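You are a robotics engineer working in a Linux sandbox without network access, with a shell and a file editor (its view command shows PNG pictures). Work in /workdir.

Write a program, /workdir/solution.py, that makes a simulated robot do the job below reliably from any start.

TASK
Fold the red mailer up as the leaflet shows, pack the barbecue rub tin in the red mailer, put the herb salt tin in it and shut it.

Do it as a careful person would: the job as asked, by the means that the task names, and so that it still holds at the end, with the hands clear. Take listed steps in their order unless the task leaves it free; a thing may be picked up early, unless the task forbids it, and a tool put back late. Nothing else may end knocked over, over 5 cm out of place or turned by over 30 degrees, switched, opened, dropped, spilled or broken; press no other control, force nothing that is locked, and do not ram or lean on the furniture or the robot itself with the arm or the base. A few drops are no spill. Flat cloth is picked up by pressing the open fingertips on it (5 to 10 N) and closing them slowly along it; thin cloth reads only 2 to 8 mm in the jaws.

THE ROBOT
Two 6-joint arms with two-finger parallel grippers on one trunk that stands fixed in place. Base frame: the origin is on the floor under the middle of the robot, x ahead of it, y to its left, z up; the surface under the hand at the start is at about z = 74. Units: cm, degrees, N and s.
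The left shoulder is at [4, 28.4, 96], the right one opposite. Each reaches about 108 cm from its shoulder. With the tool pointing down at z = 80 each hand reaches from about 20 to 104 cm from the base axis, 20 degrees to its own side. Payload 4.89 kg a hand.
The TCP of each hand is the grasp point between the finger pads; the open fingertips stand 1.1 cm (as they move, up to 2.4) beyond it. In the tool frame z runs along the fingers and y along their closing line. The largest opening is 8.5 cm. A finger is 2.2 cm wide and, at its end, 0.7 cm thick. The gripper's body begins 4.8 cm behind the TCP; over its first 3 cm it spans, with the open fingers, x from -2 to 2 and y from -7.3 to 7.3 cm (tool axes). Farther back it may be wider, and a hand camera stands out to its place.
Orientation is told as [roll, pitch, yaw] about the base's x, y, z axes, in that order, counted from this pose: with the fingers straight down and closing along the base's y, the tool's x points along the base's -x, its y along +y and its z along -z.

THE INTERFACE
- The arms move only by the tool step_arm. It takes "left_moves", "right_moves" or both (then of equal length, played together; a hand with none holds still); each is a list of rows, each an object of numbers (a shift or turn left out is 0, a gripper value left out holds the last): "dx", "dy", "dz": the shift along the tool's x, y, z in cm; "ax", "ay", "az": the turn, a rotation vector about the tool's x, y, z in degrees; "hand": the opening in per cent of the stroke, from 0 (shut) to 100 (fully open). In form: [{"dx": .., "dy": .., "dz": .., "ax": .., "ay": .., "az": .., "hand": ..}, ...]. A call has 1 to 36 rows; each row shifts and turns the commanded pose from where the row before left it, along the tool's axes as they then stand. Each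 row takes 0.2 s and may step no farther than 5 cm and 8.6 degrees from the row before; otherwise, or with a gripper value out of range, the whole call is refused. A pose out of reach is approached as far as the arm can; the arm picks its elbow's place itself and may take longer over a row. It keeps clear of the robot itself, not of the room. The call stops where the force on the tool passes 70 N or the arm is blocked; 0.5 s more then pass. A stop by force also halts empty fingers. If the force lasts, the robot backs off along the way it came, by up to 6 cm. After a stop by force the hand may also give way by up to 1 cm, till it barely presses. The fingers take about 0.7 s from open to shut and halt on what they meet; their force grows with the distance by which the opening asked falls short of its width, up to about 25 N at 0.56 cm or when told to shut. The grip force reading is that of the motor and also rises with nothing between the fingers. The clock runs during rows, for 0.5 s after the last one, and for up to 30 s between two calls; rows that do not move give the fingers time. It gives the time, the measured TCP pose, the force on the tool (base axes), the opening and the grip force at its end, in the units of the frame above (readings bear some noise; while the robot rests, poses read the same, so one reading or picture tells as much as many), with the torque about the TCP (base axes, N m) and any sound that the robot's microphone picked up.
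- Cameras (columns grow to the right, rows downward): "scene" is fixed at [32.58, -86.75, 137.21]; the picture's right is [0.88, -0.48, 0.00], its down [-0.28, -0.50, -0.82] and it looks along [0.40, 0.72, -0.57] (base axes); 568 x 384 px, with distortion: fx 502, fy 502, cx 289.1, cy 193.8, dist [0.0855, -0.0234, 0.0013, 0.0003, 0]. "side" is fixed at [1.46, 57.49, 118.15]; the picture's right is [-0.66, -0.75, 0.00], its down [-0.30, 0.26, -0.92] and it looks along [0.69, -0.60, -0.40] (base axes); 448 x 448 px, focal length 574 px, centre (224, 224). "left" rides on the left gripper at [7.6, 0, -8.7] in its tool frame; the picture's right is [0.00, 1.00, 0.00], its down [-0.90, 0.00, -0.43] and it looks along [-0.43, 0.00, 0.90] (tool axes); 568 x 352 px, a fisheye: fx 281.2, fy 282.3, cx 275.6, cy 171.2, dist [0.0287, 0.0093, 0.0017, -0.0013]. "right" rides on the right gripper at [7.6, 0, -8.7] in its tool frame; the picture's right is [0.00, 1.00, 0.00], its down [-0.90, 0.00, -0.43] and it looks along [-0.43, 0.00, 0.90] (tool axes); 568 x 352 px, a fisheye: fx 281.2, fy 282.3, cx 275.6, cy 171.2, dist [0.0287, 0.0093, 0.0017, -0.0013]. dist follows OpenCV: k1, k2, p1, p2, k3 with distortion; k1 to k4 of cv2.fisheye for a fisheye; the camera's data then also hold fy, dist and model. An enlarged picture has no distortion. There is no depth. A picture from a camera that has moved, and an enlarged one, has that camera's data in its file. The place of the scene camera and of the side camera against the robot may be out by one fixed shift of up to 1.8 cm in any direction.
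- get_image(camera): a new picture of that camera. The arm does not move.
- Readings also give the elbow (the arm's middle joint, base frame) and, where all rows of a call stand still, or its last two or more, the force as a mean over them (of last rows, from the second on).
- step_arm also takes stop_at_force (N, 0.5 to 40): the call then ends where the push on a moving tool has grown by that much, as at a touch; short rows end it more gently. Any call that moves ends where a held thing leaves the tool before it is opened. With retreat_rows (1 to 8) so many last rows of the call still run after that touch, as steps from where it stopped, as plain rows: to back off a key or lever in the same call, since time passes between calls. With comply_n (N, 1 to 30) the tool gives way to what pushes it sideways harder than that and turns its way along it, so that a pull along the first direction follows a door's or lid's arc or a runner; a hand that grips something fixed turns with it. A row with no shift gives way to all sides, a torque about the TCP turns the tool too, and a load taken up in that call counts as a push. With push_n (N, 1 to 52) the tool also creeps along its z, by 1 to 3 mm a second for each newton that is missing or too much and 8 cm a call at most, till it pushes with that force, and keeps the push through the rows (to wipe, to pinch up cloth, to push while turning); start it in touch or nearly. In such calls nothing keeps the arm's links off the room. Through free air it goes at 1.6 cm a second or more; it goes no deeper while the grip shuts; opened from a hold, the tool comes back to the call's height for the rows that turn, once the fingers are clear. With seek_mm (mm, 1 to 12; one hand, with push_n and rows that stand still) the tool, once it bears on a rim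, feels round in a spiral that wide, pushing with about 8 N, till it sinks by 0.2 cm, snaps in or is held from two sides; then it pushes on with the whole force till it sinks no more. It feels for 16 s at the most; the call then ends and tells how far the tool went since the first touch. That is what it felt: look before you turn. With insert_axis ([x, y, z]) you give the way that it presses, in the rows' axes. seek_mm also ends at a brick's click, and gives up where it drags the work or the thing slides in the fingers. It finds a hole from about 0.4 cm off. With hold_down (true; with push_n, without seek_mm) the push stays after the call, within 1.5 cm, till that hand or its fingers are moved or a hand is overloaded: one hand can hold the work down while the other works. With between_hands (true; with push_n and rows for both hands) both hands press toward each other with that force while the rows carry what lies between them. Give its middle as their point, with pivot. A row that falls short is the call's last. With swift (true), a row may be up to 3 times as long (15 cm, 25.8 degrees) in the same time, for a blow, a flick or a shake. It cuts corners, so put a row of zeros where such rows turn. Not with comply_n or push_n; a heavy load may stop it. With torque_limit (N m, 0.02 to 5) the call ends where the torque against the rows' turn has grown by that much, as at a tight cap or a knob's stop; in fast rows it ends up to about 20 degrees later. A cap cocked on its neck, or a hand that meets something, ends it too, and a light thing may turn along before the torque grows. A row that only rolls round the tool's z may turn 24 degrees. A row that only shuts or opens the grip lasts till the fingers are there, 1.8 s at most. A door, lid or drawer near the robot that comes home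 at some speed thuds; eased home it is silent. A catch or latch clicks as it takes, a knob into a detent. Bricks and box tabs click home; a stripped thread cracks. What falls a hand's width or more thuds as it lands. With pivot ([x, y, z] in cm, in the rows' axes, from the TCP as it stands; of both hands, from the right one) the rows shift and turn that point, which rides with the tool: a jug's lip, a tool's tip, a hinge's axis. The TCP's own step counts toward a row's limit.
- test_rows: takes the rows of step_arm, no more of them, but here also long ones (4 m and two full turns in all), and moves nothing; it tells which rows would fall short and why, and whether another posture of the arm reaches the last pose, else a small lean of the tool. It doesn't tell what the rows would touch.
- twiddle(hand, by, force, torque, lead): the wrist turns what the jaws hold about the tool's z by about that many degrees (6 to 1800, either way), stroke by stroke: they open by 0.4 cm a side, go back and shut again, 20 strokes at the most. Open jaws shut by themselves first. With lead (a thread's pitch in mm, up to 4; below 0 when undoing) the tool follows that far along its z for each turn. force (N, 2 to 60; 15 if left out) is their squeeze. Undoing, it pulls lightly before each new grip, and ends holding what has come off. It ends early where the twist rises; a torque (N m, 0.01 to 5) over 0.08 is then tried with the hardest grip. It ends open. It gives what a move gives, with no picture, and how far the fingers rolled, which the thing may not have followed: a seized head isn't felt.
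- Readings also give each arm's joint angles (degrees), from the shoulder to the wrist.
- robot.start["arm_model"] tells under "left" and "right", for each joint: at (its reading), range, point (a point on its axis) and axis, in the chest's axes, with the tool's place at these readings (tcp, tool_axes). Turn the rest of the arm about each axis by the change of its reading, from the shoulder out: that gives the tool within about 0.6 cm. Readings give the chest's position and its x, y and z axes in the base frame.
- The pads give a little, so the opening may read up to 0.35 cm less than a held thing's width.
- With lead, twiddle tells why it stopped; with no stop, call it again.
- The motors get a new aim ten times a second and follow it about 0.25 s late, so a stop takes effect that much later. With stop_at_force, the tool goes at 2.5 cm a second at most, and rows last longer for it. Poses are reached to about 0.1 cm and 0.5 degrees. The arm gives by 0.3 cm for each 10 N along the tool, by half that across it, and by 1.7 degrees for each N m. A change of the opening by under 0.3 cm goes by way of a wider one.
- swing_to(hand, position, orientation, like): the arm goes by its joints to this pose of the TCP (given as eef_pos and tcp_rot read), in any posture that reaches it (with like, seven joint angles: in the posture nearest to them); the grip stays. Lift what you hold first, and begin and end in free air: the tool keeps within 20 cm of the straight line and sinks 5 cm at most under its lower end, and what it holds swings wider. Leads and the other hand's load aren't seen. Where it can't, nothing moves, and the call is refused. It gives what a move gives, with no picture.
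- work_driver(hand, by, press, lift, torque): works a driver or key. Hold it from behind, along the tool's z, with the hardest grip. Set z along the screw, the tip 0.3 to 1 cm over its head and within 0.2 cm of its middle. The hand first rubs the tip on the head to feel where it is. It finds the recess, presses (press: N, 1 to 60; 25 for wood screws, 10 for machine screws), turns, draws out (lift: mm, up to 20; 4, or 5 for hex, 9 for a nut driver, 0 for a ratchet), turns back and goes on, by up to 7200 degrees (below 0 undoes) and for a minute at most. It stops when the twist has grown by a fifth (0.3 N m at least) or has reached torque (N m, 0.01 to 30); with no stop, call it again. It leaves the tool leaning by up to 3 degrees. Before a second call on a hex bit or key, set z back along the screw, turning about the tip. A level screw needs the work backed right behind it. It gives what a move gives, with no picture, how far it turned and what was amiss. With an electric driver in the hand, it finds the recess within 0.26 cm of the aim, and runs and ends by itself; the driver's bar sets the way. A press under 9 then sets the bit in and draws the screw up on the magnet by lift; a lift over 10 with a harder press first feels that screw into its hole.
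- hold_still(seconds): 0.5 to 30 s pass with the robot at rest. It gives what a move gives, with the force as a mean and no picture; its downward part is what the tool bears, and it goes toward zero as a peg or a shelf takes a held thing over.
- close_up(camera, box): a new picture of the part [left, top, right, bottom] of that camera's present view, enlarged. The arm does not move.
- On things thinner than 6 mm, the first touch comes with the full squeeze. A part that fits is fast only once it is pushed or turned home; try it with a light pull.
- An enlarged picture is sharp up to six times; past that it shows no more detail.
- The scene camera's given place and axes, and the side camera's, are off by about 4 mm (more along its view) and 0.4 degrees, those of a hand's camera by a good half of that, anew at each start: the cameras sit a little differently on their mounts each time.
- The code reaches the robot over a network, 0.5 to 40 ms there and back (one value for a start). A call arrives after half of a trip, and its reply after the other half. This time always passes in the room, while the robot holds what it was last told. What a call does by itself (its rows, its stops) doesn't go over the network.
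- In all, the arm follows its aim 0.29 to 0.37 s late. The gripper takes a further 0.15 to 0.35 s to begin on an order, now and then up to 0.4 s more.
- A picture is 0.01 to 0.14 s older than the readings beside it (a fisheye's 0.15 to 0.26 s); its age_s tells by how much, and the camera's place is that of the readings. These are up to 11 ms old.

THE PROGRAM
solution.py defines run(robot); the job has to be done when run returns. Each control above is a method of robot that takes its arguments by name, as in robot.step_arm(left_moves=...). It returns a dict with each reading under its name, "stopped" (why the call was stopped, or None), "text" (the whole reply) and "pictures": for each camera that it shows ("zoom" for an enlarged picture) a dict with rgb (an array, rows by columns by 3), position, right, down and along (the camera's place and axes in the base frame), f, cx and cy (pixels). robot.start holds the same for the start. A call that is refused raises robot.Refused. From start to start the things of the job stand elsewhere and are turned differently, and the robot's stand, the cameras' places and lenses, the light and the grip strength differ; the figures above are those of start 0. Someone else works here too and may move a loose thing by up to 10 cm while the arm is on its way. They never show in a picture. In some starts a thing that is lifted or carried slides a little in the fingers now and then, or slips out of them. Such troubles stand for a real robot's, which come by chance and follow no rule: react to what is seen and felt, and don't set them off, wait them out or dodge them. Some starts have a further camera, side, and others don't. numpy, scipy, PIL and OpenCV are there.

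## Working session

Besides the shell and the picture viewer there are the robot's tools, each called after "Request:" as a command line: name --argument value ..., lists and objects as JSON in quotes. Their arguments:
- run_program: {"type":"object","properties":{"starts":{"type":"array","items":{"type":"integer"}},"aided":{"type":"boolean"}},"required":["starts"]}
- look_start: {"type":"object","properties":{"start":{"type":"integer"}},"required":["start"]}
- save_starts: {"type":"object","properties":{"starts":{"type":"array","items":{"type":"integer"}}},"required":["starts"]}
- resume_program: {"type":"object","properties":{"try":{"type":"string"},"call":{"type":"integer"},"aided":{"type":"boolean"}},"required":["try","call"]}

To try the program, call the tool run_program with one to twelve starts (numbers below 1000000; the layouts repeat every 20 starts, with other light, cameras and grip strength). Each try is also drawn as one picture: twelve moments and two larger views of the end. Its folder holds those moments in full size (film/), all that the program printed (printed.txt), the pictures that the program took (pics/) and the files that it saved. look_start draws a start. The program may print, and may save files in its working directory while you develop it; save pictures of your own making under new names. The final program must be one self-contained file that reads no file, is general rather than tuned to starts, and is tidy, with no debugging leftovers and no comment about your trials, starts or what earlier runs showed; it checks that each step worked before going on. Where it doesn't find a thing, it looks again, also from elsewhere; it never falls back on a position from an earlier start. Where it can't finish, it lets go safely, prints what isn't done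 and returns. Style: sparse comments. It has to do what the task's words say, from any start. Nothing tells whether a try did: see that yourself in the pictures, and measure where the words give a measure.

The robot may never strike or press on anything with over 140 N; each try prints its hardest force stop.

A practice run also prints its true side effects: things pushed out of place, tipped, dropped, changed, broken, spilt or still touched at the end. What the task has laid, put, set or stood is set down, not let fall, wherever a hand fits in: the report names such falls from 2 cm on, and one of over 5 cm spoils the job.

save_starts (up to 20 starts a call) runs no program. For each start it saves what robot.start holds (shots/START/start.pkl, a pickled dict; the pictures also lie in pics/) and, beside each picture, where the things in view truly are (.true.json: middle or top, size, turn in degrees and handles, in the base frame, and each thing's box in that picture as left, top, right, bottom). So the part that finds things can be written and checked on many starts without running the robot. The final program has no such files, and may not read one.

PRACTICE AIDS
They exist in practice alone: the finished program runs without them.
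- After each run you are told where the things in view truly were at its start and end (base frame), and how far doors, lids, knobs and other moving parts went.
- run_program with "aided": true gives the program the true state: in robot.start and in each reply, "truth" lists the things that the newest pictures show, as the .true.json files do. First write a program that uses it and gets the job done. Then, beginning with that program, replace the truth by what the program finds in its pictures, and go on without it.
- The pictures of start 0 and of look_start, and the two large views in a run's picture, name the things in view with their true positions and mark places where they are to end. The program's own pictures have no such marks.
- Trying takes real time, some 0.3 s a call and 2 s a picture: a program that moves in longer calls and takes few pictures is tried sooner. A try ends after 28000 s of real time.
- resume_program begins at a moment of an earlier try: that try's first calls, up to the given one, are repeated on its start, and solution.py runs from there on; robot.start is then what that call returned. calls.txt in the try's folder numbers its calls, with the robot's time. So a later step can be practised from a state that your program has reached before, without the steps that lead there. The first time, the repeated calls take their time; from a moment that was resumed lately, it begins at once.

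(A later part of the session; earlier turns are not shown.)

View /workdir/pics/o2.png

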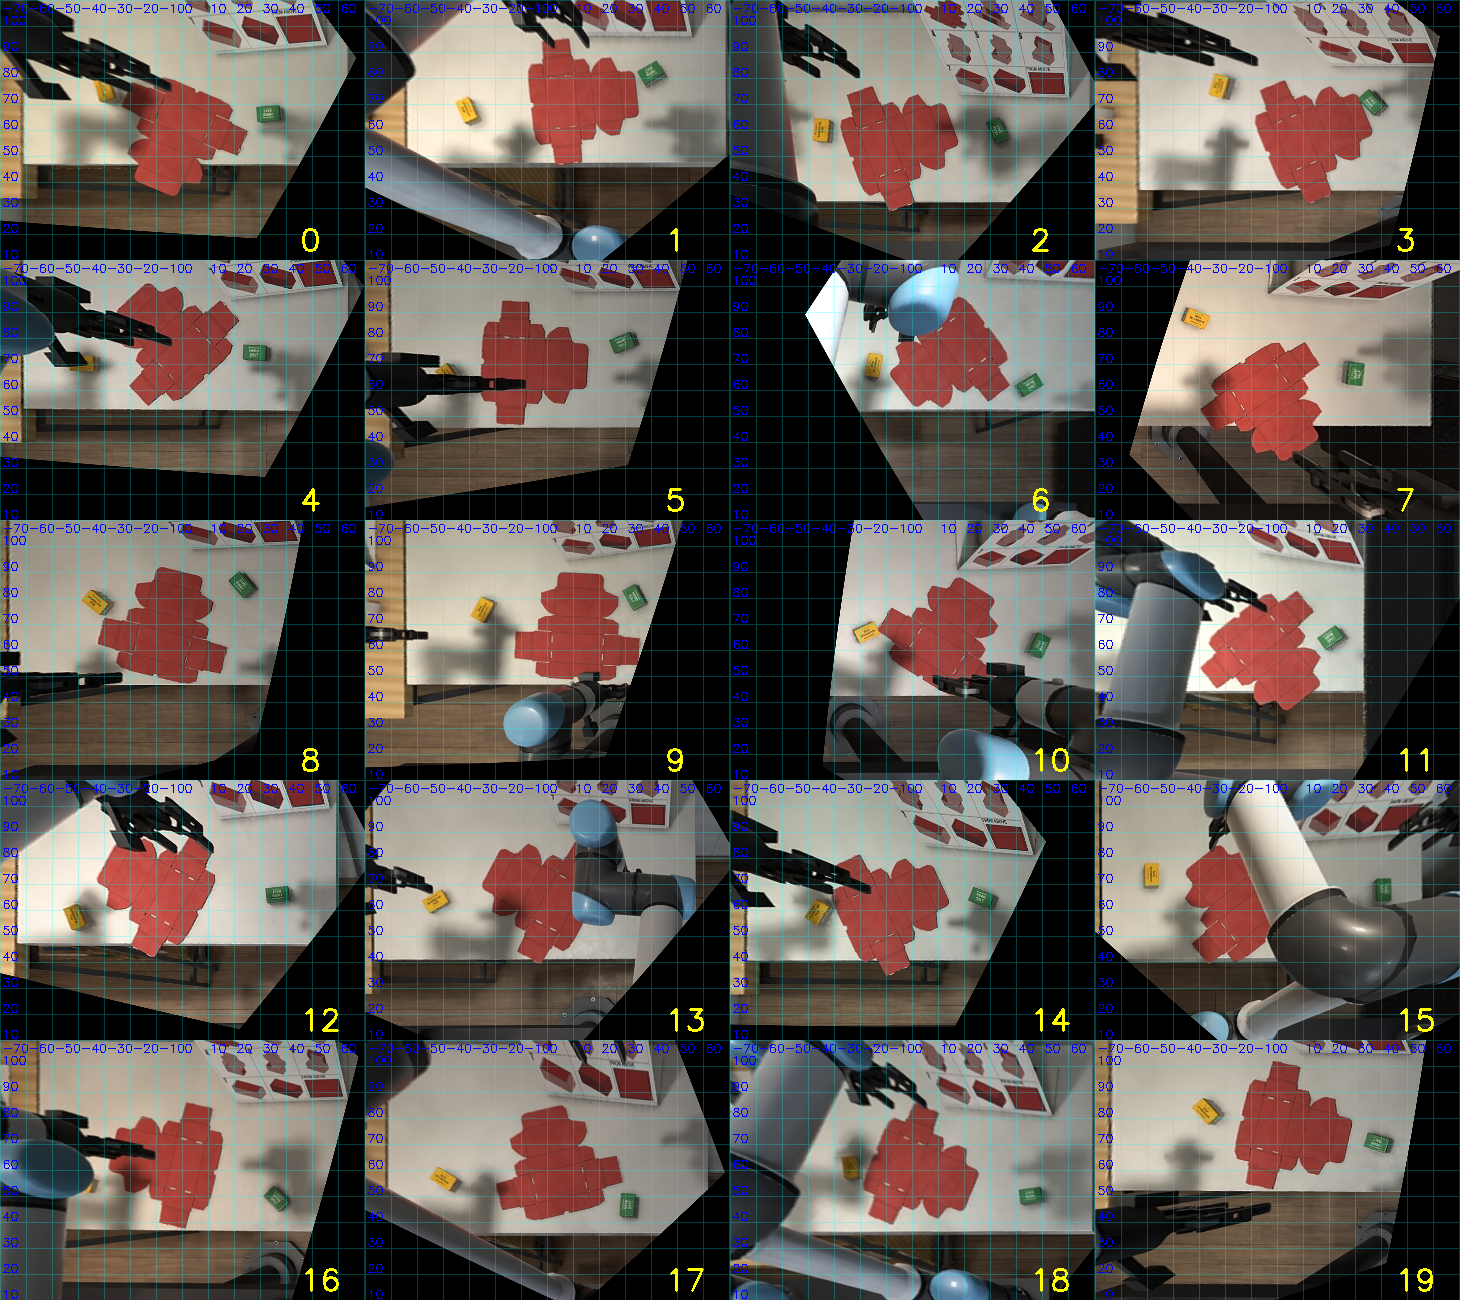

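```bash
cd /workdir; cat > dev/m0.py <<'E'
import cv2
import numpy as np
from scipy.spatial.transform import Rotation

X, Y, Z = np.eye(3)
TABLE = 74.0
HANDS = ('left', 'right')
SIDE = {'left': 1, 'right': -1}
OTHER = {'left': 'right', 'right': 'left'}
STROKE = 8.5
TIP = np.array([0, 0, 2.4])
CORNER = np.array([-1.1, 0, 2.4])


class Failed(Exception):
    pass


def vec(*a):
    return np.array(a, float)


def unit(v):
    return v / np.linalg.norm(v)


def sin(a):
    return np.sin(np.radians(a))


def cos(a):
    return np.cos(np.radians(a))


def wrap(a):
    return (a + 180) % 360 - 180


def rot(axis, deg):
    return Rotation.from_rotvec(unit(axis) * np.radians(deg)).as_matrix()


def tool(camera, toward=X, lean=0):
    """Fingers down with the camera on the given side, then the hand leant over toward a direction."""
    return rot(np.cross(Z, toward), lean) @ np.column_stack([camera, np.cross(camera, Z), -Z])


def at(point, R, gap=0, ref=TIP):
    """Waypoint that puts the tool's point ref on a point, with the fingers gap cm apart."""
    return point - R @ ref, R, gap


class Place:
    def __init__(self, xy, yaw):
        self.c = vec(xy[0], xy[1], TABLE)
        self.yaw = yaw
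        self.R = rot(Z, yaw)
        self.u, self.v = self.R[:, 0], self.R[:, 1]

    def __call__(self, u, v, z=0):
        return self.c + self.R @ vec(u, v, z)

    def local(self, p):
        return (p - self.c) @ self.R


class Arms:
    def __init__(self, robot):
        self.robot = robot
        self.now = robot.start
        self.aim = {h: self.pose(h) for h in HANDS}

    def pose(self, h):
        R = Rotation.from_euler('xyz', self.now[h + '_tcp_rot'], degrees=True).as_matrix()
        return vec(*self.now[h + '_eef_pos']), R @ np.diag([-1., 1, -1])

    def point(self, h, ref=TIP):
        p, R = self.pose(h)
        return p + R @ ref

    def force(self, h):
        return vec(*self.now[h + '_wrist_force'])

    def gap(self, h):
        return self.now[h + '_grip_width']

    def rows(self, h, path, step):
        rows = []
        p0, R0 = self.aim[h]
        for p, R, gap in path:
            turn = Rotation.from_matrix(R0.T @ R).as_rotvec()
            n = int(max(1, np.ceil(np.linalg.norm(p - p0) / step), np.ceil(np.degrees(np.linalg.norm(turn)) / 8)))
            for _ in range(n):
                values = np.r_[R0.T @ (p - p0) / n, np.degrees(turn) / n]
                rows.append(dict(zip(('dx', 'dy', 'dz', 'ax', 'ay', 'az'), values.tolist())))
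                if gap is not None:
                    rows[-1]['hand'] = float(np.clip(100 * gap / STROKE, 0, 100))
                R0 = R0 @ Rotation.from_rotvec(turn / n).as_matrix()
            p0, R0 = p, R
        return rows

    def go(self, paths, step=4., rest=0, **options):
        rows = {h: self.rows(h, path, step) for h, path in paths.items()}
        n = max(map(len, rows.values())) + rest
        for i in range(0, n, 36):
            moves = {h + '_moves': (r + [{}] * (n - len(r)))[i:i + 36] for h, r in rows.items()}
            self.now = self.robot.step_arm(**moves, **options)
            if self.now['stopped']:
                break
        for h, path in paths.items():
            self.settle(h, *path[-1][:2], bool(self.now['stopped']) or 'push_n' in options)
        return not self.now['stopped']

    def settle(self, h, goal, R_goal, yielded):
        """Estimates the commanded pose that the next rows will start from."""
        p, R = self.pose(h)
        F = self.force(h)
        if np.linalg.norm(F) > 2.5:
            p = p - .015 * (F + R[:, 2] * (F @ R[:, 2]))
        if yielded or np.linalg.norm(goal - p) > .5:
            self.aim[h] = p, R
        else:
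            trust = min(.9, .25 + np.linalg.norm(goal - self.aim[h][0]) / 15)
            error = Rotation.from_matrix(R_goal.T @ R).as_rotvec()
            self.aim[h] = goal + trust * (p - goal), R_goal @ Rotation.from_rotvec(.3 * error).as_matrix()

    def push(self, h, direction, newtons, rows=4, **options):
        axis = (self.pose(h)[1].T @ direction).tolist()
        self.go({h: [self.here(h)]}, rest=rows - 1, push_n=newtons, insert_axis=axis, **options)

    def wait(self, seconds):
        self.now = self.robot.hold_still(seconds=seconds)

    def here(self, h, shift=0, gap=None):
        p, R = self.aim[h]
        return p + shift, R, gap

    def via(self, h, goal, height):
        """Path up to a height above the table, across, and down to the goal."""
        p, R = self.aim[h]
        top = lambda q: vec(q[0], q[1], max(q[2], TABLE + height))
        path = [(top(p), R, None)]
        heading = [np.degrees(np.arctan2(*self.camera_side(r)[1::-1])) for r in (R, goal[1])]
        a, b = (wrap(t - 180) for t in heading)
        if abs(a - b) > 120:
            mid = (a + b) / 2 + 180
            path.append((top((p + goal[0]) / 2), tool(vec(cos(mid), sin(mid), 0)), None))
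        return path + [(top(goal[0]), goal[1], goal[2]), goal]

    @staticmethod
    def camera_side(R):
        z = R[:, 2]
        return R[:, 0] - (z - Z) * R[2, 0] / (z[2] - 1)
E
cat > dev/dbg.py <<'E'


import pickle
from PIL import Image
np.set_printoptions(precision=2, suppress=True, linewidth=150)
EDGES = {(63.5,-1.7):46,(69.5,-5.7):46,(51.5,11.4):32,(55.0,-6.8):36,(72.6,-1.7):52,(71.4,11.7):45,(76.0,-17.8):52,(61.4,7.2):46,(61.3,6.5):46,(60.4,-10.9):46,(58.4,-8.5):42,(65.9,5.4):44,(64.1,4.4):46,(62.6,-5.7):40,(58.7,15.0):40,(57.6,13.2):39.5,(61.2,-2.6):36,(55.4,-6.6):34,(62.6,5.1):35,(76.3,-1.4):52}
class Spy:
    def __init__(s, robot):
        s.r = robot; s.T = {}; s.start = robot.start; s.Refused = robot.Refused; s.n = 0; s.last = robot.start; s.note(robot.start)
    def note(s, r):
        for t in r.get('truth') or []: s.T[t['name'].replace('red mailer ', '')] = t
        if 'left_eef_pos' in r: s.last = r
        if r.get('stopped') and 'touch' not in r['stopped'] and 'grown' not in r['stopped']: print('  !', s.n, r['stopped'][:150])
        for w in ('click', 'thud', 'short'):
            i = r.get('text', '').find(w)
            if i >= 0: print('  *', s.n, r['text'][max(0, i-60):i+60].replace('\n', ' '))
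        return r
    def __getattr__(s, k):
        def f(**kw):
            s.n += 1
            return s.note(getattr(s.r, k)(**kw))
        return f
    def ang(s):
        return ' '.join(f"{''.join(w[0] for w in k.split())}{'g' if 'wing' in k else ''}={t['now']:.0f}" for k, t in sorted(s.T.items()) if 'now' in t and abs(t['now']) > 1.4)
    def box(s):
        m = s.T['red mailer']; return Place(m['centre'], m['yaw'])
    def log(s, tag, *a):
        m = s.T.get('red mailer', {}); L = s.last
        print(f"{s.n} {L['t']:.0f}s {tag}", *a, m.get('centre'), m.get('yaw'), s.ang(), *[h[0] + str(np.round(L[h + '_wrist_force']).astype(int)) for h in HANDS])
    def shot(s, cam, name, box=None):
        r = s.close_up(camera=cam, box=box) if box else s.get_image(camera=cam)
        p = dict(r['pictures']['zoom' if box else cam]); p['truth'] = dict(s.T); p['read'] = {k: v for k, v in s.last.items() if k.startswith(HANDS)}
        pickle.dump(p, open(name + '.pkl', 'wb')); Image.fromarray(np.asarray(p['rgb'])).save(name + '.png')
E
cat > dev/e6.py <<'E'


class Job:
    def __init__(self, robot):
        self.robot = robot
        self.arms = Arms(robot)
        self.log = robot.log
        self.box = robot.box()
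        self.edge = EDGES.get(tuple(robot.T['red mailer']['centre'][:2]), 40)

    def locate(self):
        self.box = self.robot.box()
        return self.box

    def drag(self, goal):
        arms, box = self.arms, self.box
        turn = wrap(goal.yaw - box.yaw)
        across = box.R.T @ rot(Z, -turn / 2) @ Y

        def press(h, t, z):
            place = Place(box.c + t * (goal.c - box.c), box.yaw + t * turn)
            out = SIDE[h] * place.R @ across
            return at(place(0, 2.5, z) + 12 * out, tool(SIDE[h] * np.cross(Z, out), out, 12))
        arms.go({h: arms.via(h, press(h, 0, 1.2), 12) for h in HANDS})
        arms.go({h: [press(h, 0, .3)] for h in HANDS}, step=.4)
        self.log('drag0')
        arms.go({h: [arms.here(h)] for h in HANDS}, rest=3, push_n=10)
        self.log('drag1', [arms.point(h) for h in HANDS])
        n = int(max(abs(turn) / 5, np.linalg.norm(goal.c - box.c) / 1.5)) + 2
        z = arms.point('left')[2] - TABLE
        arms.go({h: [press(h, t, z) for t in np.linspace(0, 1, n + 1)[1:]] for h in HANDS}, push_n=10)
        self.log('drag2', goal.c, goal.yaw)
        arms.go({h: [arms.here(h, 3 * Z)] for h in HANDS})

    def hold(self, h, point, R, others=None, height=10):
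        arms = self.arms
        arms.go({h: arms.via(h, at(point + 1.8 * Z, R), height), **(others or {})})
        arms.go({h: [at(point + .3 * Z, R)]}, step=.5, stop_at_force=5)
        arms.push(h, -Z, 30, hold_down=True)

    def pry(self, h, edge, out, radius, angle):
        """Raises a flat panel by the friction of the fingers' side on its edge."""
        arms = self.arms
        R = tool(out)
        arms.go({h: [at(edge + .45 * out + .5 * Z, R, 0, CORNER)]})
        arms.go({h: [at(edge + .35 * out + .02 * Z, R, 0, CORNER)]}, step=.3)
        arms.push(h, -out, 11)
        self.log(' pre', (arms.point(h, CORNER) - edge) @ out, arms.point(h, CORNER)[2])
        p = arms.aim[h][0]
        arms.go({h: [(p + radius * (sin(a) * Z - (1 - cos(a)) * out), R, 0) for a in np.linspace(0, angle, 8)[1:]]})
        self.log(' arc')
        arms.go({h: [arms.here(h, (radius * (1 - cos(angle)) + 1.2) * out)]})
        self.log(' rel')

    def on_wall(self, hinge, out, angle, r=4.5, lean=None):
        R = tool(out, out, np.clip(130 - angle, 0, 40) if lean is None else lean)
        return at(hinge + (r * cos(angle) + .14 * sin(angle)) * out + (r * sin(angle) - .14 * cos(angle)) * Z, R, 0, CORNER)

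    def front_wall(self):
        arms, box = self.arms, self.locate()
        h = 'right' if box.v[1] > 0 else 'left'
        out = -box.v
        self.hold(OTHER[h], box(3, 2.5), tool(-out, -out, 30), {h: arms.via(h, at(box(3, -13, 2), tool(out), 0, CORNER), 10)})
        self.log('held')
        for _ in range(5):
            box = self.locate()
            self.pry(h, box(3, -11.95), out, 6.3, 50)
            if self.robot.T['front wall']['now'] > 12:
                break
        hinge = self.locate()(3, -5.66, .14)
        R = tool(out, out, 40)
        arms.go({h: [at(hinge + 7.3 * out + 3 * Z, R, 0, CORNER), at(hinge + 7 * out + 1.3 * Z, R, 0, CORNER), at(hinge + 5 * out + 1.3 * Z, R, 0, CORNER)]})
        self.log('under')
        arms.go({h: [self.on_wall(hinge, out, a) for a in np.linspace(25, 141, 16)]})
        self.log('over')
        arms.wait(8)
        self.log('dwell')
        arms.go({h: [self.on_wall(hinge, out, a) for a in (120, 100, 80, 60)] })
        self.log('front')

    def back_wall(self):
        arms, box = self.arms, self.locate()
        h = 'left' if box.v[1] > 0 else 'right'
        out = box.v
        arms.go({h: arms.via(h, at(box(0, 29.5, 2), tool(out), 0, CORNER), 8)})
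        self.hold(OTHER[h], box(0, -2), tool(-out, -out, 18), height=11)
        self.log('held')
        for _ in range(5):
            box = self.locate()
            self.pry(h, box(0, 28.5), out, 5.6, 50)
            self.robot.shot(h, 'tuck')
            if self.robot.T['tuck flap']['now'] > 12:
                break
        box = self.locate()
        hinge = box(0, 5.66, .14)
        R = tool(out, out, 40)
        P = lambda v, z: at(box(0, v, z), R, 0, CORNER)
        arms.go({h: [P(29.5, 3), P(29.2, 1.45), P(26, 1.45)]})
        self.log('under')
        for v, z in ((24, 5), (19, 7), (14, 6), (9, 3.4)):
            arms.go({h: [P(v, z)]}, step=1.5)
            self.log('slide')
        self.robot.shot('side', 'slide')
        arms.go({h: [self.on_wall(hinge, out, a) for a in np.linspace(50, 141, 14)]})
        self.log('over')
        self.robot.shot('side', 'over'); self.robot.shot('scene', 'over2')
        arms.wait(8)
        self.log('dwell')
        arms.go({h: [self.on_wall(hinge, out, a) for a in (120, 100, 80, 60)] + [P(16, 4)]})
        self.log('back')
        g = OTHER[h]
        arms.go({g: [arms.here(g, -12 * arms.aim[g][1][:, 2])]})
        self.robot.shot('side', 'end'); self.robot.shot('scene', 'end2')
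        self.log('end')


def run(robot):
    job = Job(Spy(robot))
    yaw = 0 if abs(wrap(job.box.yaw)) < 90 else 180
    job.drag(Place((job.edge + 14, -6 * cos(yaw)), yaw))
    job.front_wall()
    job.back_wall()
E
cat dev/m0.py dev/dbg.py dev/e6.py > solution.py; python3 -c "import solution"
```

```text
(no output)
```

Request:
run_program --starts '[12,9,5]' --aided true

```text
start 12: the program ran to its end; ended at 82 s after 41 calls; force stops 0; side effects: none; picture: runs/015_start12/film.png
truly, at the start (base frame, cm): red mailer middle [64.1, 4.4, 74.1], turned -28.0 degrees; barbecue rub tin middle [55.7, 38.9, 74.9], turned -158.0 degrees; red mailer inside top [64.3, 4.8, 74.3], turned -28.0 degrees; herb salt tin middle [64.3, -36.7, 74.9], turned 97.0 degrees; red mailer left lid wing middle [62.2, 25.2, 74.1], turned to 0.0 degrees (shut 90.0, open 0.0); red mailer right front ear middle [71.1, -9.1, 74.1], turned to -0.0 degrees (shut 90.0, open 0.0); red mailer left back ear middle [57.2, 17.9, 74.1], turned to 0.0 degrees (shut 90.0, open 0.0); red mailer tuck flap middle [76.2, 27.1, 74.1], turned to -0.0 degrees (shut 90.0, open 0.0); red mailer lid middle [72.3, 19.8, 74.1], turned to -0.0 degrees (shut 90.0, open 0.0); red mailer front wall middle [60.0, -3.3, 74.1], turned to 0.0 degrees (shut 90.0, open 0.0); red mailer left inner wall middle [46.1, 14.0, 74.1], turned to -0.0 degrees (shut 90.0, open 0.0); red mailer left wall top middle [49.1, 12.4, 74.1], turned to -0.0 degrees (shut 90.0, open 0.0); red mailer back wall middle [68.3, 12.2, 74.1], turned to -0.0 degrees (shut 90.0, open 0.0); red mailer left outer wall middle [52.2, 10.8, 74.1], turned to -0.0 degrees (shut 90.0, open 0.0); red mailer right outer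 wall middle [76.0, -2.0, 74.1], turned to -0.0 degrees (shut 90.0, open 0.0); red mailer right wall top middle [79.1, -3.6, 74.1], turned to 0.0 degrees (shut 90.0, open 0.0)
truly, at the end (base frame, cm): red mailer middle [62.4, -2.9, 74.1], turned -14.0 degrees; barbecue rub tin middle [55.7, 38.9, 74.9], turned -158.0 degrees; red mailer inside top [62.5, -2.6, 74.3], turned -14.0 degrees; herb salt tin middle [64.3, -36.7, 74.9], turned 97.0 degrees; red mailer lid middle [65.1, 8.3, 80.6], turned to 83.7 degrees (shut 90.0, open 0.0); red mailer front wall middle [60.9, -8.9, 77.2], turned to 81.3 degrees (shut 90.0, open 0.0); red mailer back wall middle [64.4, 5.6, 74.6], turned to 9.0 degrees (shut 90.0, open 0.0); red mailer tuck flap middle [65.4, 9.6, 88.4], turned to -35.9 degrees (shut 90.0, open 0.0); red mailer left lid wing middle [53.9, 11.1, 80.7], turned to -1.0 degrees (shut 90.0, open 0.0); red mailer right lid wing middle [76.3, 5.7, 80.7], turned to -1.2 degrees (shut 90.0, open 0.0); red mailer left front ear middle [48.8, -6.0, 77.1], turned to -1.0 degrees (shut 90.0, open 0.0); red mailer left back ear middle [52.3, 8.4, 74.6], turned to 0.2 degrees (shut 90.0, open 0.0); red mailer right front ear middle [73.1, -11.9, 77.1], turned to -1.0 degrees (shut 90.0, open 0.0); red mailer right back ear middle [76.5, 2.5, 74.6], turned to 0.7 degrees (shut 90.0, open 0.0); red mailer left outer wall middle [49.3, 0.2, 74.2], turned to 0.0 degrees (shut 90.0, open 0.0); red mailer right outer wall middle [75.5, -6.1, 74.2], turned to 0.0 degrees (shut 90.0, open 0.0)
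truly, parts that move: red mailer left lid wing turns from 90 (shut) to 0 (open) degrees: 0 at the start, -11.1 to 0.2 on the way, -1 at the end; red mailer right front ear turns from 90 (shut) to 0 (open) degrees: -0 at the start, -6.4 to 0.1 on the way, -1 at the end; red mailer left back ear turns from 90 (shut) to 0 (open) degrees: 0 at the start, 0 to 0.2 on the way, 0.2 at the end; red mailer tuck flap turns from 90 (shut) to 0 (open) degrees: -0 at the start, -64.8 to 49.6 on the way, -35.9 at the end; red mailer lid turns from 90 (shut) to 0 (open) degrees: -0 at the start, -0.1 to 140 on the way, 83.7 at the end; red mailer front wall turns from 90 (shut) to 0 (open) degrees: 0 at the start, -0.1 to 138 on the way, 81.3 at the end; red mailer left inner wall turns from 90 (shut) to 0 (open) degrees: -0 at the start, -0 to -0 on the way, -0 at the end; red mailer left wall top turns from 90 (shut) to 0 (open) degrees: -0 at the start, -0.1 to -0 on the way, -0.1 at the end
2 4s drag0 [64.1, 4.4, 74.1] -28.0  l[0 1 1] r[-2  1  3]
3 6s drag1 [array([68.13, 18.22, 74.29]), array([62.37, -5.  , 74.28])] [64.1, 4.4, 74.1] -28.0  l[-2  5  9] r[-3 -3 10]
4 8s drag2 [60. -6. 74.] 0 [62.1, -2.7, 74.2] -13.0  l[0 2 2] r[ 1  7 20]
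  ! 7 stopped in row 3 (left hand): the force on the tool changed by as much as was asked; the commanded pose now lies on the row's line, as far along as th
8 17s held [62.1, -2.9, 74.1] -13.0  l[-8  1 29] r[ 1  1 -1]
11 21s  pre -0.14522832828925222 74.02302168795816 [62.2, -2.8, 74.1] -14.0  l[-6  4 28] r[ -2 -13   0]
12 23s  arc [62.2, -2.7, 74.1] -14.0 fw=52 l[-4  4 28] r[-4 -8  4]
13 24s  rel [62.2, -2.7, 74.1] -14.0 fw=21 l[-6  4 29] r[ 0 -1 -1]
14 26s under [62.2, -2.7, 74.1] -14.0 fw=23 l[-6  5 28] r[ 0 -1  0]
15 30s over [62.3, -2.7, 74.1] -14.0 fw=137 lfe=-4 rfe=-4 l[-5  5 28] r[-3 -8  5]
16 38s dwell [62.3, -2.7, 74.1] -14.0 fw=138 lfe=-6 rfe=-6 l[-4  4 29] r[-2 -7  3]
17 41s front [62.3, -2.7, 74.1] -14.0 fw=81 l[-3  5 29] r[0 0 0]
  ! 20 stopped in row 3 (right hand): the force on the tool changed by as much as was asked; the commanded pose now lies on the row's line, as far along as t
21 50s held [62.3, -2.7, 74.1] -14.0 fw=81 l[0 0 0] r[-7 -2 28]
24 54s  pre 0.09637162905665067 73.98932875900286 [62.3, -2.7, 74.1] -14.0 fw=81 l[ 2 11  1] r[-8 -2 31]
25 56s  arc [62.3, -2.9, 74.1] -14.0 fw=81 tf=50 l[0 7 2] r[-8 -8 33]
26 57s  rel [62.3, -2.9, 74.1] -14.0 fw=81 tf=21 l[ 0  0 -1] r[-7 -9 30]
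28 59s under [62.3, -2.9, 74.1] -14.0 bw=2 fw=81 l=3 tf=23 l[0 1 0] r[-7 -9 29]
29 61s slide [62.3, -2.9, 74.1] -14.0 bw=8 fw=81 l=8 tf=29 l[0 2 0] r[-8 -9 29]
30 62s slide [62.3, -2.9, 74.1] -14.0 bw=20 fw=81 l=16 tf=22 l[ 1  2 -1] r[-7 -8 28]
31 64s slide [62.4, -2.9, 74.1] -14.0 bw=11 fw=81 l=54 tf=-9 l[ 1 10  6] r[-6 -8 29]
32 65s slide [62.4, -2.9, 74.1] -14.0 bw=14 fw=81 l=126 tf=-8 l[ 5 17  7] r[-6 -9 30]
34 69s over [62.4, -2.9, 74.1] -14.0 bw=41 fw=81 llwg=-10 l=140 rlwg=-10 tf=-65 l[ 2 17 24] r[ -8 -13  29]
37 78s dwell [62.4, -2.9, 74.1] -14.0 bw=41 fw=81 llwg=-11 l=140 rlwg=-11 tf=-65 l[ 3 17 24] r[ -7 -13  30]
38 80s back [62.4, -2.9, 74.1] -14.0 bw=9 fw=81 l=84 tf=-36 l[-1  0  0] r[-6 -8 31]
41 82s end [62.4, -2.9, 74.1] -14.0 bw=9 fw=81 l=84 tf=-36 l[ 0  0 -1] r[0 0 0]

start 9: the program ran to its end; ended at 101 s after 51 calls; force stops 1, the hardest at 70 N; side effects: none; picture: runs/015_start9/film.png
truly, at the start (base frame, cm): red mailer middle [60.4, -10.9, 74.1], turned -93.0 degrees; barbecue rub tin middle [74.8, 23.6, 74.9], turned 151.0 degrees; red mailer inside top [60.8, -10.9, 74.3], turned -93.0 degrees; herb salt tin middle [79.5, -33.0, 74.9], turned -151.0 degrees; red mailer right inner wall middle [59.3, -31.3, 74.1], turned to 0.0 degrees (shut 90.0, open 0.0); red mailer right front ear middle [51.1, -22.9, 74.1], turned to -0.0 degrees (shut 90.0, open 0.0); red mailer right wall top middle [59.5, -27.9, 74.1], turned to 0.0 degrees (shut 90.0, open 0.0); red mailer right outer wall middle [59.7, -24.4, 74.1], turned to -0.0 degrees (shut 90.0, open 0.0); red mailer left inner wall middle [61.5, 9.5, 74.1], turned to 0.0 degrees (shut 90.0, open 0.0); red mailer left wall top middle [61.3, 6.1, 74.1],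 turned to 0.0 degrees (shut 90.0, open 0.0); red mailer right back ear middle [68.4, -23.8, 74.1], turned to 0.0 degrees (shut 90.0, open 0.0); red mailer left outer wall middle [61.1, 2.6, 74.1], turned to -0.0 degrees (shut 90.0, open 0.0); red mailer left back ear middle [69.7, 1.1, 74.1], turned to 0.0 degrees (shut 90.0, open 0.0); red mailer front wall middle [51.6, -10.4, 74.1], turned to 0.0 degrees (shut 90.0, open 0.0); red mailer left front ear middle [52.4, 2.0, 74.1], turned to -0.0 degrees (shut 90.0, open 0.0); red mailer left lid wing middle [78.4, -0.3, 74.1], turned to 0.0 degrees (shut 90.0, open 0.0)
truly, at the end (base frame, cm): red mailer middle [60.3, -9.4, 74.2], turned -102.0 degrees; barbecue rub tin middle [74.8, 23.6, 74.9], turned 151.0 degrees; red mailer inside top [60.7, -9.4, 74.3], turned -102.0 degrees; herb salt tin middle [79.5, -33.0, 74.9], turned -151.0 degrees; red mailer lid middle [77.3, -13.1, 74.2], turned to 0.2 degrees (shut 90.0, open 0.0); red mailer tuck flap middle [85.3, -14.9, 75.0], turned to 15.9 degrees (shut 90.0, open 0.0); red mailer front wall middle [54.3, -8.0, 77.2], turned to 81.5 degrees (shut 90.0, open 0.0); red mailer back wall middle [68.9, -11.3, 74.2], turned to -0.0 degrees (shut 90.0, open 0.0); red mailer right lid wing middle [74.9, -24.4, 74.2], turned to 0.1 degrees (shut 90.0, open 0.0); red mailer left lid wing middle [79.8, -1.9, 74.2], turned to 0.1 degrees (shut 90.0, open 0.0); red mailer right front ear middle [51.6, -20.2, 77.1], turned to -0.9 degrees (shut 90.0, open 0.0); red mailer left front ear middle [57.0, 4.2, 77.1], turned to -0.9 degrees (shut 90.0, open 0.0); red mailer right back ear middle [66.0, -23.4, 74.2], turned to 0.1 degrees (shut 90.0, open 0.0); red mailer left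 back ear middle [71.4, 1.0, 74.2], turned to 0.1 degrees (shut 90.0, open 0.0); red mailer right outer wall middle [57.4, -22.5, 74.2], turned to 0.0 degrees (shut 90.0, open 0.0); red mailer left outer wall middle [63.2, 3.8, 74.2], turned to 0.0 degrees (shut 90.0, open 0.0)
truly, parts that move: red mailer right inner wall turns from 90 (shut) to 0 (open) degrees: 0 at the start, 0 to 0 on the way, -0 at the end; red mailer right front ear turns from 90 (shut) to 0 (open) degrees: -0 at the start, -6.3 to 0.1 on the way, -0.9 at the end; red mailer right wall top turns from 90 (shut) to 0 (open) degrees: 0 at the start, 0 to 0 on the way, -0 at the end; red mailer right outer wall turns from 90 (shut) to 0 (open) degrees: -0 at the start, -0 to 0.1 on the way, 0 at the end; red mailer left inner wall turns from 90 (shut) to 0 (open) degrees: 0 at the start, 0 to 0 on the way, 0 at the end; red mailer left wall top turns from 90 (shut) to 0 (open) degrees: 0 at the start, 0 to 0.1 on the way, 0.1 at the end; red mailer right back ear turns from 90 (shut) to 0 (open) degrees: 0 at the start, 0 to 0.1 on the way, 0.1 at the end; red mailer left outer wall turns from 90 (shut) to 0 (open) degrees: -0 at the start, -0 to 0.1 on the way, 0 at the end
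 0] r[-3 -1 31]
13 24s  rel [60.2, -9.3, 74.1] -102.0  l[1 0 0] r[-2 -2 30]
16 29s  pre -0.05700258581720001 74.0362078034703 [60.3, -9.3, 74.1] -102.0  l[-11   1   2] r[ 0  0 29]
17 32s  arc [60.3, -9.3, 74.1] -102.0 fw=10 l[-1 -1  1] r[ 0  0 29]
18 32s  rel [60.3, -9.3, 74.1] -102.0 fw=10 l[0 0 0] r[ 0 -1 30]
21 37s  pre -0.05825502300856692 74.02862725181448 [60.3, -9.3, 74.1] -102.0 fw=10 l[-10   1   1] r[-1 -1 29]
22 40s  arc [60.3, -9.3, 74.1] -102.0 fw=55 l[-4  0 -1] r[ 0  0 30]
23 41s  rel [60.3, -9.3, 74.1] -102.0 fw=24 l[1 1 0] r[ 0 -1 29]
24 44s under [60.3, -9.3, 74.1] -102.0 fw=24 l[0 0 2] r[-1 -2 30]
25 49s over [60.3, -9.3, 74.1] -102.0 fw=138 lfe=-6 rfe=-6 l[-6  3  3] r[ 1 -1 30]
26 57s dwell [60.3, -9.3, 74.1] -102.0 fw=138 lfe=-6 rfe=-6 l[-5  2  3] r[ 0  0 29]
27 60s front [60.3, -9.3, 74.1] -102.0 fw=82 l[0 0 1] r[ 0 -1 30]
  ! 30 stopped in row 3 (left hand): the force on the tool changed by as much as was asked; the commanded pose now lies on the row's line, as far along as th
31 69s held [60.3, -9.3, 74.1] -102.0 fw=82 l[-5  5 31] r[0 0 0]
34 73s  pre 0.12471656007339127 74.0593251042684 [60.3, -9.3, 74.1] -102.0 fw=82 l[-6  5 31] r[13 -2 -1]
35 76s  arc [60.3, -9.3, 74.1] -103.0 fw=82 tf=16 l[-7  6 30] r[0 0 0]
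36 76s  rel [60.3, -9.3, 74.1] -103.0 fw=82 tf=16 l[-6  6 30] r[0 1 0]
  * 38 n: row 2 (row 2: joint 3 at its end (1 is at the shoulder); short by 0.5 cm and 7.0 degrees) right joints allow a turn a
38 78s under [60.3, -9.3, 74.1] -103.0 fw=82 tf=16 l[-8  5 31] r[0 0 1]
  * 39 n: row 1 (row 1: joint 3 at its end (1 is at the shoulder); short by 0.9 cm and 7.0 degrees) right joints allow a turn a
39 79s slide [60.3, -9.3, 74.1] -103.0 fw=82 tf=16 l[-6  4 31] r[ 0 -1  0]
  * 40 n: row 1 (row 1: joint 3 at its end (1 is at the shoulder); short by 0.5 cm and 2.0 degrees) right joints allow a turn a
40 80s slide [60.3, -9.3, 74.1] -102.0 fw=82 tf=16 l[-6  5 30] r[ 0  0 -1]
41 82s slide [60.3, -9.3, 74.1] -102.0 fw=82 tf=16 l[-6  4 30] r[0 0 0]
42 84s slide [60.3, -9.4, 74.1] -102.0 fw=82 tf=16 l[-6  6 30] r[-1  0  2]
44 87s over [60.3, -9.4, 74.1] -102.0 fw=82 tf=16 l[-10   6  30] r[ 7 -2  8]
47 96s dwell [60.3, -9.4, 74.1] -102.0 fw=82 tf=16 l[-9  6 30] r[ 6 -2  8]
  * 48  row 10 (row 10: joint 3 at its end (1 is at the shoulder); short by 0.7 cm and 0.0 degrees) right joints allow a turn a
48 99s back [60.3, -9.4, 74.1] -102.0 fw=82 tf=16 l[-5  4 30] r[-1  0  0]
51 101s end [60.3, -9.4, 74.2] -102.0 fw=82 tf=16 l[1 0 0] r[0 0 0]

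start 5: the program ran to its end; ended at 107 s after 65 calls; force stops 1, the hardest at 70 N; side effects: none; picture: runs/015_start5/film.png
truly, at the start (base frame, cm): red mailer middle [71.4, 11.7, 74.1], turned 177.0 degrees; barbecue rub tin middle [66.3, 34.4, 74.9], turned -145.0 degrees; red mailer inside top [71.4, 11.3, 74.3], turned 177.0 degrees; herb salt tin middle [78.6, -31.4, 74.9], turned -69.0 degrees; red mailer tuck flap middle [70.0, -14.0, 74.1], turned to -0.0 degrees (shut 90.0, open 0.0); red mailer right front ear middle [59.4, 21.0, 74.1], turned to -0.0 degrees (shut 90.0, open 0.0); red mailer right lid wing middle [58.9, -5.1, 74.1], turned to 0.0 degrees (shut 90.0, open 0.0); red mailer lid middle [70.4, -5.7, 74.1], turned to -0.0 degrees (shut 90.0, open 0.0); red mailer front wall middle [71.9, 20.5, 74.1], turned to 0.0 degrees (shut 90.0, open 0.0); red mailer right outer wall middle [57.9, 12.5, 74.1], turned to -0.0 degrees (shut 90.0, open 0.0); red mailer right wall top middle [54.4, 12.6, 74.1], turned to 0.0 degrees (shut 90.0, open 0.0); red mailer right inner wall middle [51.0, 12.8, 74.1], turned to 0.0 degrees (shut 90.0, open 0.0); red mailer left lid wing middle [81.9, -6.4, 74.1], turned to 0.0 degrees (shut 90.0, open 0.0); red mailer back wall middle [70.9, 2.9, 74.1], turned to -0.0 degrees (shut 90.0, open 0.0); red mailer right back ear middle [58.4, 3.7, 74.1], turned to 0.0 degrees (shut 90.0, open 0.0); red mailer left front ear middle [84.4, 19.7, 74.1], turned to -0.0 degrees (shut 90.0, open 0.0)
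truly, at the end (base frame, cm): red mailer middle [64.0, 15.3, 74.2], turned 176.0 degrees; barbecue rub tin middle [66.3, 34.4, 74.9], turned -145.0 degrees; red mailer inside top [63.9, 14.9, 74.3], turned 176.0 degrees; herb salt tin middle [78.6, -31.4, 74.9], turned -69.0 degrees; red mailer lid middle [62.6, -2.1, 74.2], turned to 0.1 degrees (shut 90.0, open 0.0); red mailer tuck flap middle [62.0, -10.3, 74.2], turned to -0.4 degrees (shut 90.0, open 0.0); red mailer back wall middle [63.3, 6.5, 74.2], turned to 0.0 degrees (shut 90.0, open 0.0); red mailer right lid wing middle [51.1, -1.2, 74.2], turned to 0.8 degrees (shut 90.0, open 0.0); red mailer front wall middle [64.5, 21.5, 77.2], turned to 79.9 degrees (shut 90.0, open 0.0); red mailer left lid wing middle [74.1, -3.0, 74.2], turned to 0.7 degrees (shut 90.0, open 0.0); red mailer right back ear middle [50.8, 7.6, 74.2], turned to 0.5 degrees (shut 90.0, open 0.0); red mailer left back ear middle [75.8, 5.7, 74.2], turned to 0.5 degrees (shut 90.0, open 0.0); red mailer right front ear middle [52.0, 22.5, 77.1], turned to -0.9 degrees (shut 90.0, open 0.0); red mailer left front ear middle [76.9, 20.5, 77.1], turned to -0.9 degrees (shut 90.0, open 0.0); red mailer right outer wall middle [50.5, 16.4, 74.2], turned to 0.0 degrees (shut 90.0, open 0.0); red mailer left outer wall middle [77.4, 14.3, 74.2], turned to 0.0 degrees (shut 90.0, open 0.0)
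truly, parts that move: red mailer tuck flap turns from 90 (shut) to 0 (open) degrees: -0 at the start, -0.4 to 1.2 on the way, -0.4 at the end; red mailer right front ear turns from 90 (shut) to 0 (open) degrees: -0 at the start, -5.2 to 0.2 on the way, -0.9 at the end; red mailer right lid wing turns from 90 (shut) to 0 (open) degrees: 0 at the start, 0 to 0.8 on the way, 0.8 at the end; red mailer lid turns from 90 (shut) to 0 (open) degrees: -0 at the start, -0.3 to 0.6 on the way, 0.1 at the end; red mailer front wall turns from 90 (shut) to 0 (open) degrees: 0 at the start, 0 to 137.4 on the way, 79.9 at the end; red mailer right outer wall turns from 90 (shut) to 0 (open) degrees: -0 at the start, -0 to 0.6 on the way, 0 at the end; red mailer right wall top turns from 90 (shut) to 0 (open) degrees: 0 at the start, -0.1 to 0 on the way, -0.1 at the end; red mailer right inner wall turns from 90 (shut) to 0 (open) degrees: 0 at the start, 0 to 0 on the way, 0 at the end
, 74.1] 176.0 fw=23 l[-1  2  1] r[-8 -3 32]
15 29s over [62.9, 7.4, 74.1] 176.0 fw=137 lfe=-3 rfe=-3 l[-1  7  3] r[-6 -2 31]
16 37s dwell [62.9, 7.4, 74.1] 176.0 fw=137 lfe=-5 rfe=-5 l[-1  5  3] r[-7 -4 32]
17 40s front [62.9, 7.4, 74.1] 176.0 fw=81 l[0 0 0] r[-6 -2 30]
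  ! 20 stopped in row 3 (left hand): the force on the tool changed by as much as was asked; the commanded pose now lies on the row's line, as far along as th
21 47s held [62.9, 7.4, 74.1] 176.0 fw=81 l[-8  1 30] r[-1  0 -1]
24 52s  pre 0.09375436488735658 74.00118250393801 [63.0, 7.4, 74.1] 176.0 fw=81 l[-7  2 30] r[ -1 -11   2]
  ! 25 stopped in row 7 (left hand): the force on the tool passed its limit at 70 N (the readings are from after the stop); the commanded pose is now the mea
25 54s  arc [63.2, 8.4, 74.1] 176.0 fw=80 l[0 0 5] r[ 1 -1  0]
26 55s  rel [63.2, 8.4, 74.1] 176.0 fw=80 l[0 0 2] r[1 0 0]
30 59s  pre -0.3188418992664865 74.02000365540812 [63.3, 8.8, 74.1] 176.0 fw=80 l[0 1 2] r[ 0 -3  1]
31 61s  arc [63.4, 9.9, 74.1] 176.0 fw=80 l[-1  1  4] r[0 0 0]
32 62s  rel [63.4, 9.9, 74.1] 176.0 fw=80 l[0 1 4] r[1 0 0]
36 66s  pre -0.4193048552359449 74.05 [63.4, 10.4, 74.1] 176.0 fw=80 l[0 1 4] r[ 0 -2  0]
37 68s  arc [63.5, 11.2, 74.1] 176.0 fw=80 l[-1  0  3] r[0 0 0]
38 69s  rel [63.5, 11.2, 74.1] 176.0 fw=80 l[0 2 4] r[1 0 0]
42 73s  pre -0.4137165101577099 74.0361785604504 [63.6, 11.7, 74.1] 176.0 fw=80 l[-1  2  3] r[ 0 -3  0]
43 75s  arc [63.6, 12.8, 74.1] 176.0 fw=80 l[0 2 3] r[0 1 0]
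44 76s  rel [63.6, 12.8, 74.1] 176.0 fw=80 l[0 1 3] r[-1  0  0]
48 79s  pre -0.39585900648170613 74.01808379420562 [63.7, 13.3, 74.1] 175.0 fw=80 l[-1  1  4] r[ 1 -2  0]
49 82s  arc [63.8, 14.6, 74.1] 175.0 fw=80 l[0 2 4] r[ 0 -1 -1]
50 82s  rel [63.8, 14.6, 74.1] 175.0 fw=80 l[0 1 3] r[-1 -1  0]
52 85s under [64.0, 15.2, 74.2] 175.0 fw=80 l[0 1 2] r[ 0 -4  4]
53 86s slide [63.9, 15.3, 74.1] 175.0 fw=80 l[0 2 2] r[0 0 0]
54 87s slide [64.0, 15.3, 74.1] 175.0 fw=80 l[0 2 3] r[ 0 -1  0]
55 89s slide [64.0, 15.3, 74.1] 175.0 fw=80 l[0 0 3] r[-1 -1  0]
56 90s slide [64.0, 15.3, 74.1] 175.0 fw=80 l[0 1 3] r[-1  1  1]
  * 58  arm can: row 12 (row 12: the arm would meet the other arm; short by 0.3 cm and 3.0 degrees) right joints allow a turn a
58 94s over [64.0, 15.6, 74.1] 176.0 fw=80 l[ 2 32  0] r[ -2 -35  15]
61 103s dwell [64.0, 15.6, 74.1] 176.0 fw=80 l[ 3 33  0] r[ -3 -34  15]
62 106s back [64.0, 15.3, 74.1] 176.0 fw=80 l[0 1 3] r[0 0 0]
65 107s end [64.0, 15.3, 74.2] 176.0 fw=80 l[0 0 0] r[0 0 0]
```

```bash
cd /workdir; head -c 1800 runs/015_start5/printed.txt; echo; head -c 1500 runs/015_start9/printed.txt; echo; sed -n '1,6p;22,27p' runs/015_start5/calls.txt | cut -c1-700
```

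```text
2 4s drag0 [71.4, 11.7, 74.1] 177.0  l[ 0 -1  3] r[0 0 1]
3 6s drag1 [array([71.64, 21.25, 74.29]), array([70.93, -2.8 , 74.29])] [71.4, 11.7, 74.1] 177.0  l[-1  3 11] r[-3 -4 10]
4 9s drag2 [59.  6. 74.] 180 [62.9, 7.5, 74.2] 176.0  l[2 2 5] r[ 6  2 16]
  ! 7 stopped in row 3 (right hand): the force on the tool changed by as much as was asked; the commanded pose now lies on the row's line, as far along as t
8 16s held [62.9, 7.4, 74.1] 176.0  l[-1  0  0] r[-7 -2 28]
11 20s  pre -0.02004014104777742 74.05307651209276 [62.9, 7.4, 74.1] 176.0  l[ 0 12  0] r[-7 -3 31]
12 22s  arc [62.9, 7.4, 74.1] 176.0 fw=52 l[0 8 4] r[-7 -3 31]
13 23s  rel [62.9, 7.4, 74.1] 176.0 fw=21 l[-1  0  0] r[-8 -2 31]
14 25s under [62.9, 7.4, 74.1] 176.0 fw=23 l[-1  2  1] r[-8 -3 32]
15 29s over [62.9, 7.4, 74.1] 176.0 fw=137 lfe=-3 rfe=-3 l[-1  7  3] r[-6 -2 31]
16 37s dwell [62.9, 7.4, 74.1] 176.0 fw=137 lfe=-5 rfe=-5 l[-1  5  3] r[-7 -4 32]
17 40s front [62.9, 7.4, 74.1] 176.0 fw=81 l[0 0 0] r[-6 -2 30]
  ! 20 stopped in row 3 (left hand): the force on the tool changed by as much as was asked; the commanded pose now lies on the row's line, as far along as th
21 47s held [62.9, 7.4, 74.1] 176.0 fw=81 l[-8  1 30] r[-1  0 -1]
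24 52s  pre 0.09375436488735658 74.00118250393801 [63.0, 7.4, 74.1] 176.0 fw=81 l[-7  2 30] r[ -1 -11   2]
  ! 25 stopped in row 7 (left hand): the force on the tool passed its limit at 70 N (the readings are from after the stop); the commanded pose is now the mea
25 54s  arc [63.2, 8.4, 74.1] 176.0 fw=80 l[0 0 5] r[ 1 -1  0]
26 55s  rel [63.2, 8.4, 74.1] 176.0 fw=80 l[0 0 2] r[1 0 0]
30 59s  pre -0.3188418992664865 74.02000365540812 [63.3, 8.8, 74.1] 176.0 fw=80 l[0 1 2] r[ 0 -3  1]
31 61s  arc [63.4, 9.9, 74.1] 176.0 fw=80 l[-1  1  4] r[0 0 0]
32 62s  rel [63.4, 9.9, 74.1]
2 4s drag0 [60.4, -10.9, 74.1] -93.0  l[0 0 2] r[1 0 0]
3 6s drag1 [array([54.77, -2.38, 74.32]), array([ 71.18, -19.69,  74.3 ])] [60.4, -10.9, 74.1] -93.0  l[-4  2  9] r[-1  0 11]
  ! 4 stopped in row 6 (left hand): the force on the tool passed its limit at 70 N (the readings are from after the stop); the commanded pose is now the mea
4 8s drag2 [60.  6. 74.] 180 [60.0, -9.3, 74.1] -102.0  l[ 1 -2  3] r[0 0 1]
  ! 7 stopped in row 4 (right hand): the force on the tool changed by as much as was asked; the commanded pose now lies on the row's line, as far along as t
8 17s held [60.0, -9.3, 74.1] -102.0  l[0 0 1] r[-7 -1 29]
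11 21s  pre -0.14354290719173177 73.97674406703145 [60.2, -9.3, 74.1] -102.0  l[-7  2  2] r[-1 -1 30]
12 23s  arc [60.2, -9.3, 74.1] -102.0  l[0 0 0] r[-3 -1 31]
13 24s  rel [60.2, -9.3, 74.1] -102.0  l[1 0 0] r[-2 -2 30]
16 29s  pre -0.05700258581720001 74.0362078034703 [60.3, -9.3, 74.1] -102.0  l[-11   1   2] r[ 0  0 29]
17 32s  arc [60.3, -9.3, 74.1] -102.0 fw=10 l[-1 -1  1] r[ 0  0 29]
18 32s  rel [60.3, -9.3, 74.1] -102.0 fw=10 l[0 0 0] r[ 0 -1 30]
21 37s  pre -0.05825502300856692 74.02862725181448 [60.3, -9.3, 74.1] -102.0 fw=10 l[-10   1   1] r[-1 -1 29]
22 40s  arc [60.3, -9.3, 74.1] -102.0 fw=55 l[-4  0 -1] r[ 0  0 30]
23 41s  rel [60.3, -9.3, 74.1] -102.0 fw=24 l[1 1 0] r[ 0 -1 29]
24 44s under [60.3, -9.3, 74.1] -102.0 fw=24 l[0 0 2] r[-1 -2 30]
25 49s over [60.3, -9.3, 74.1] -102.0 fw=138 lfe=-6 rfe=-6 l[-6  3  3] r[ 1 -1 30]
26 57s dwell [60.
1 3.0 s step_arm
2 4.2 s step_arm
3 5.7 s step_arm
4 8.6 s step_arm
5 9.5 s step_arm
6 13.6 s step_arm
22 48.4 s step_arm
23 50.4 s step_arm
24 51.8 s step_arm
25 53.6 s step_arm
26 55.4 s step_arm
27 55.4 s get_image
```

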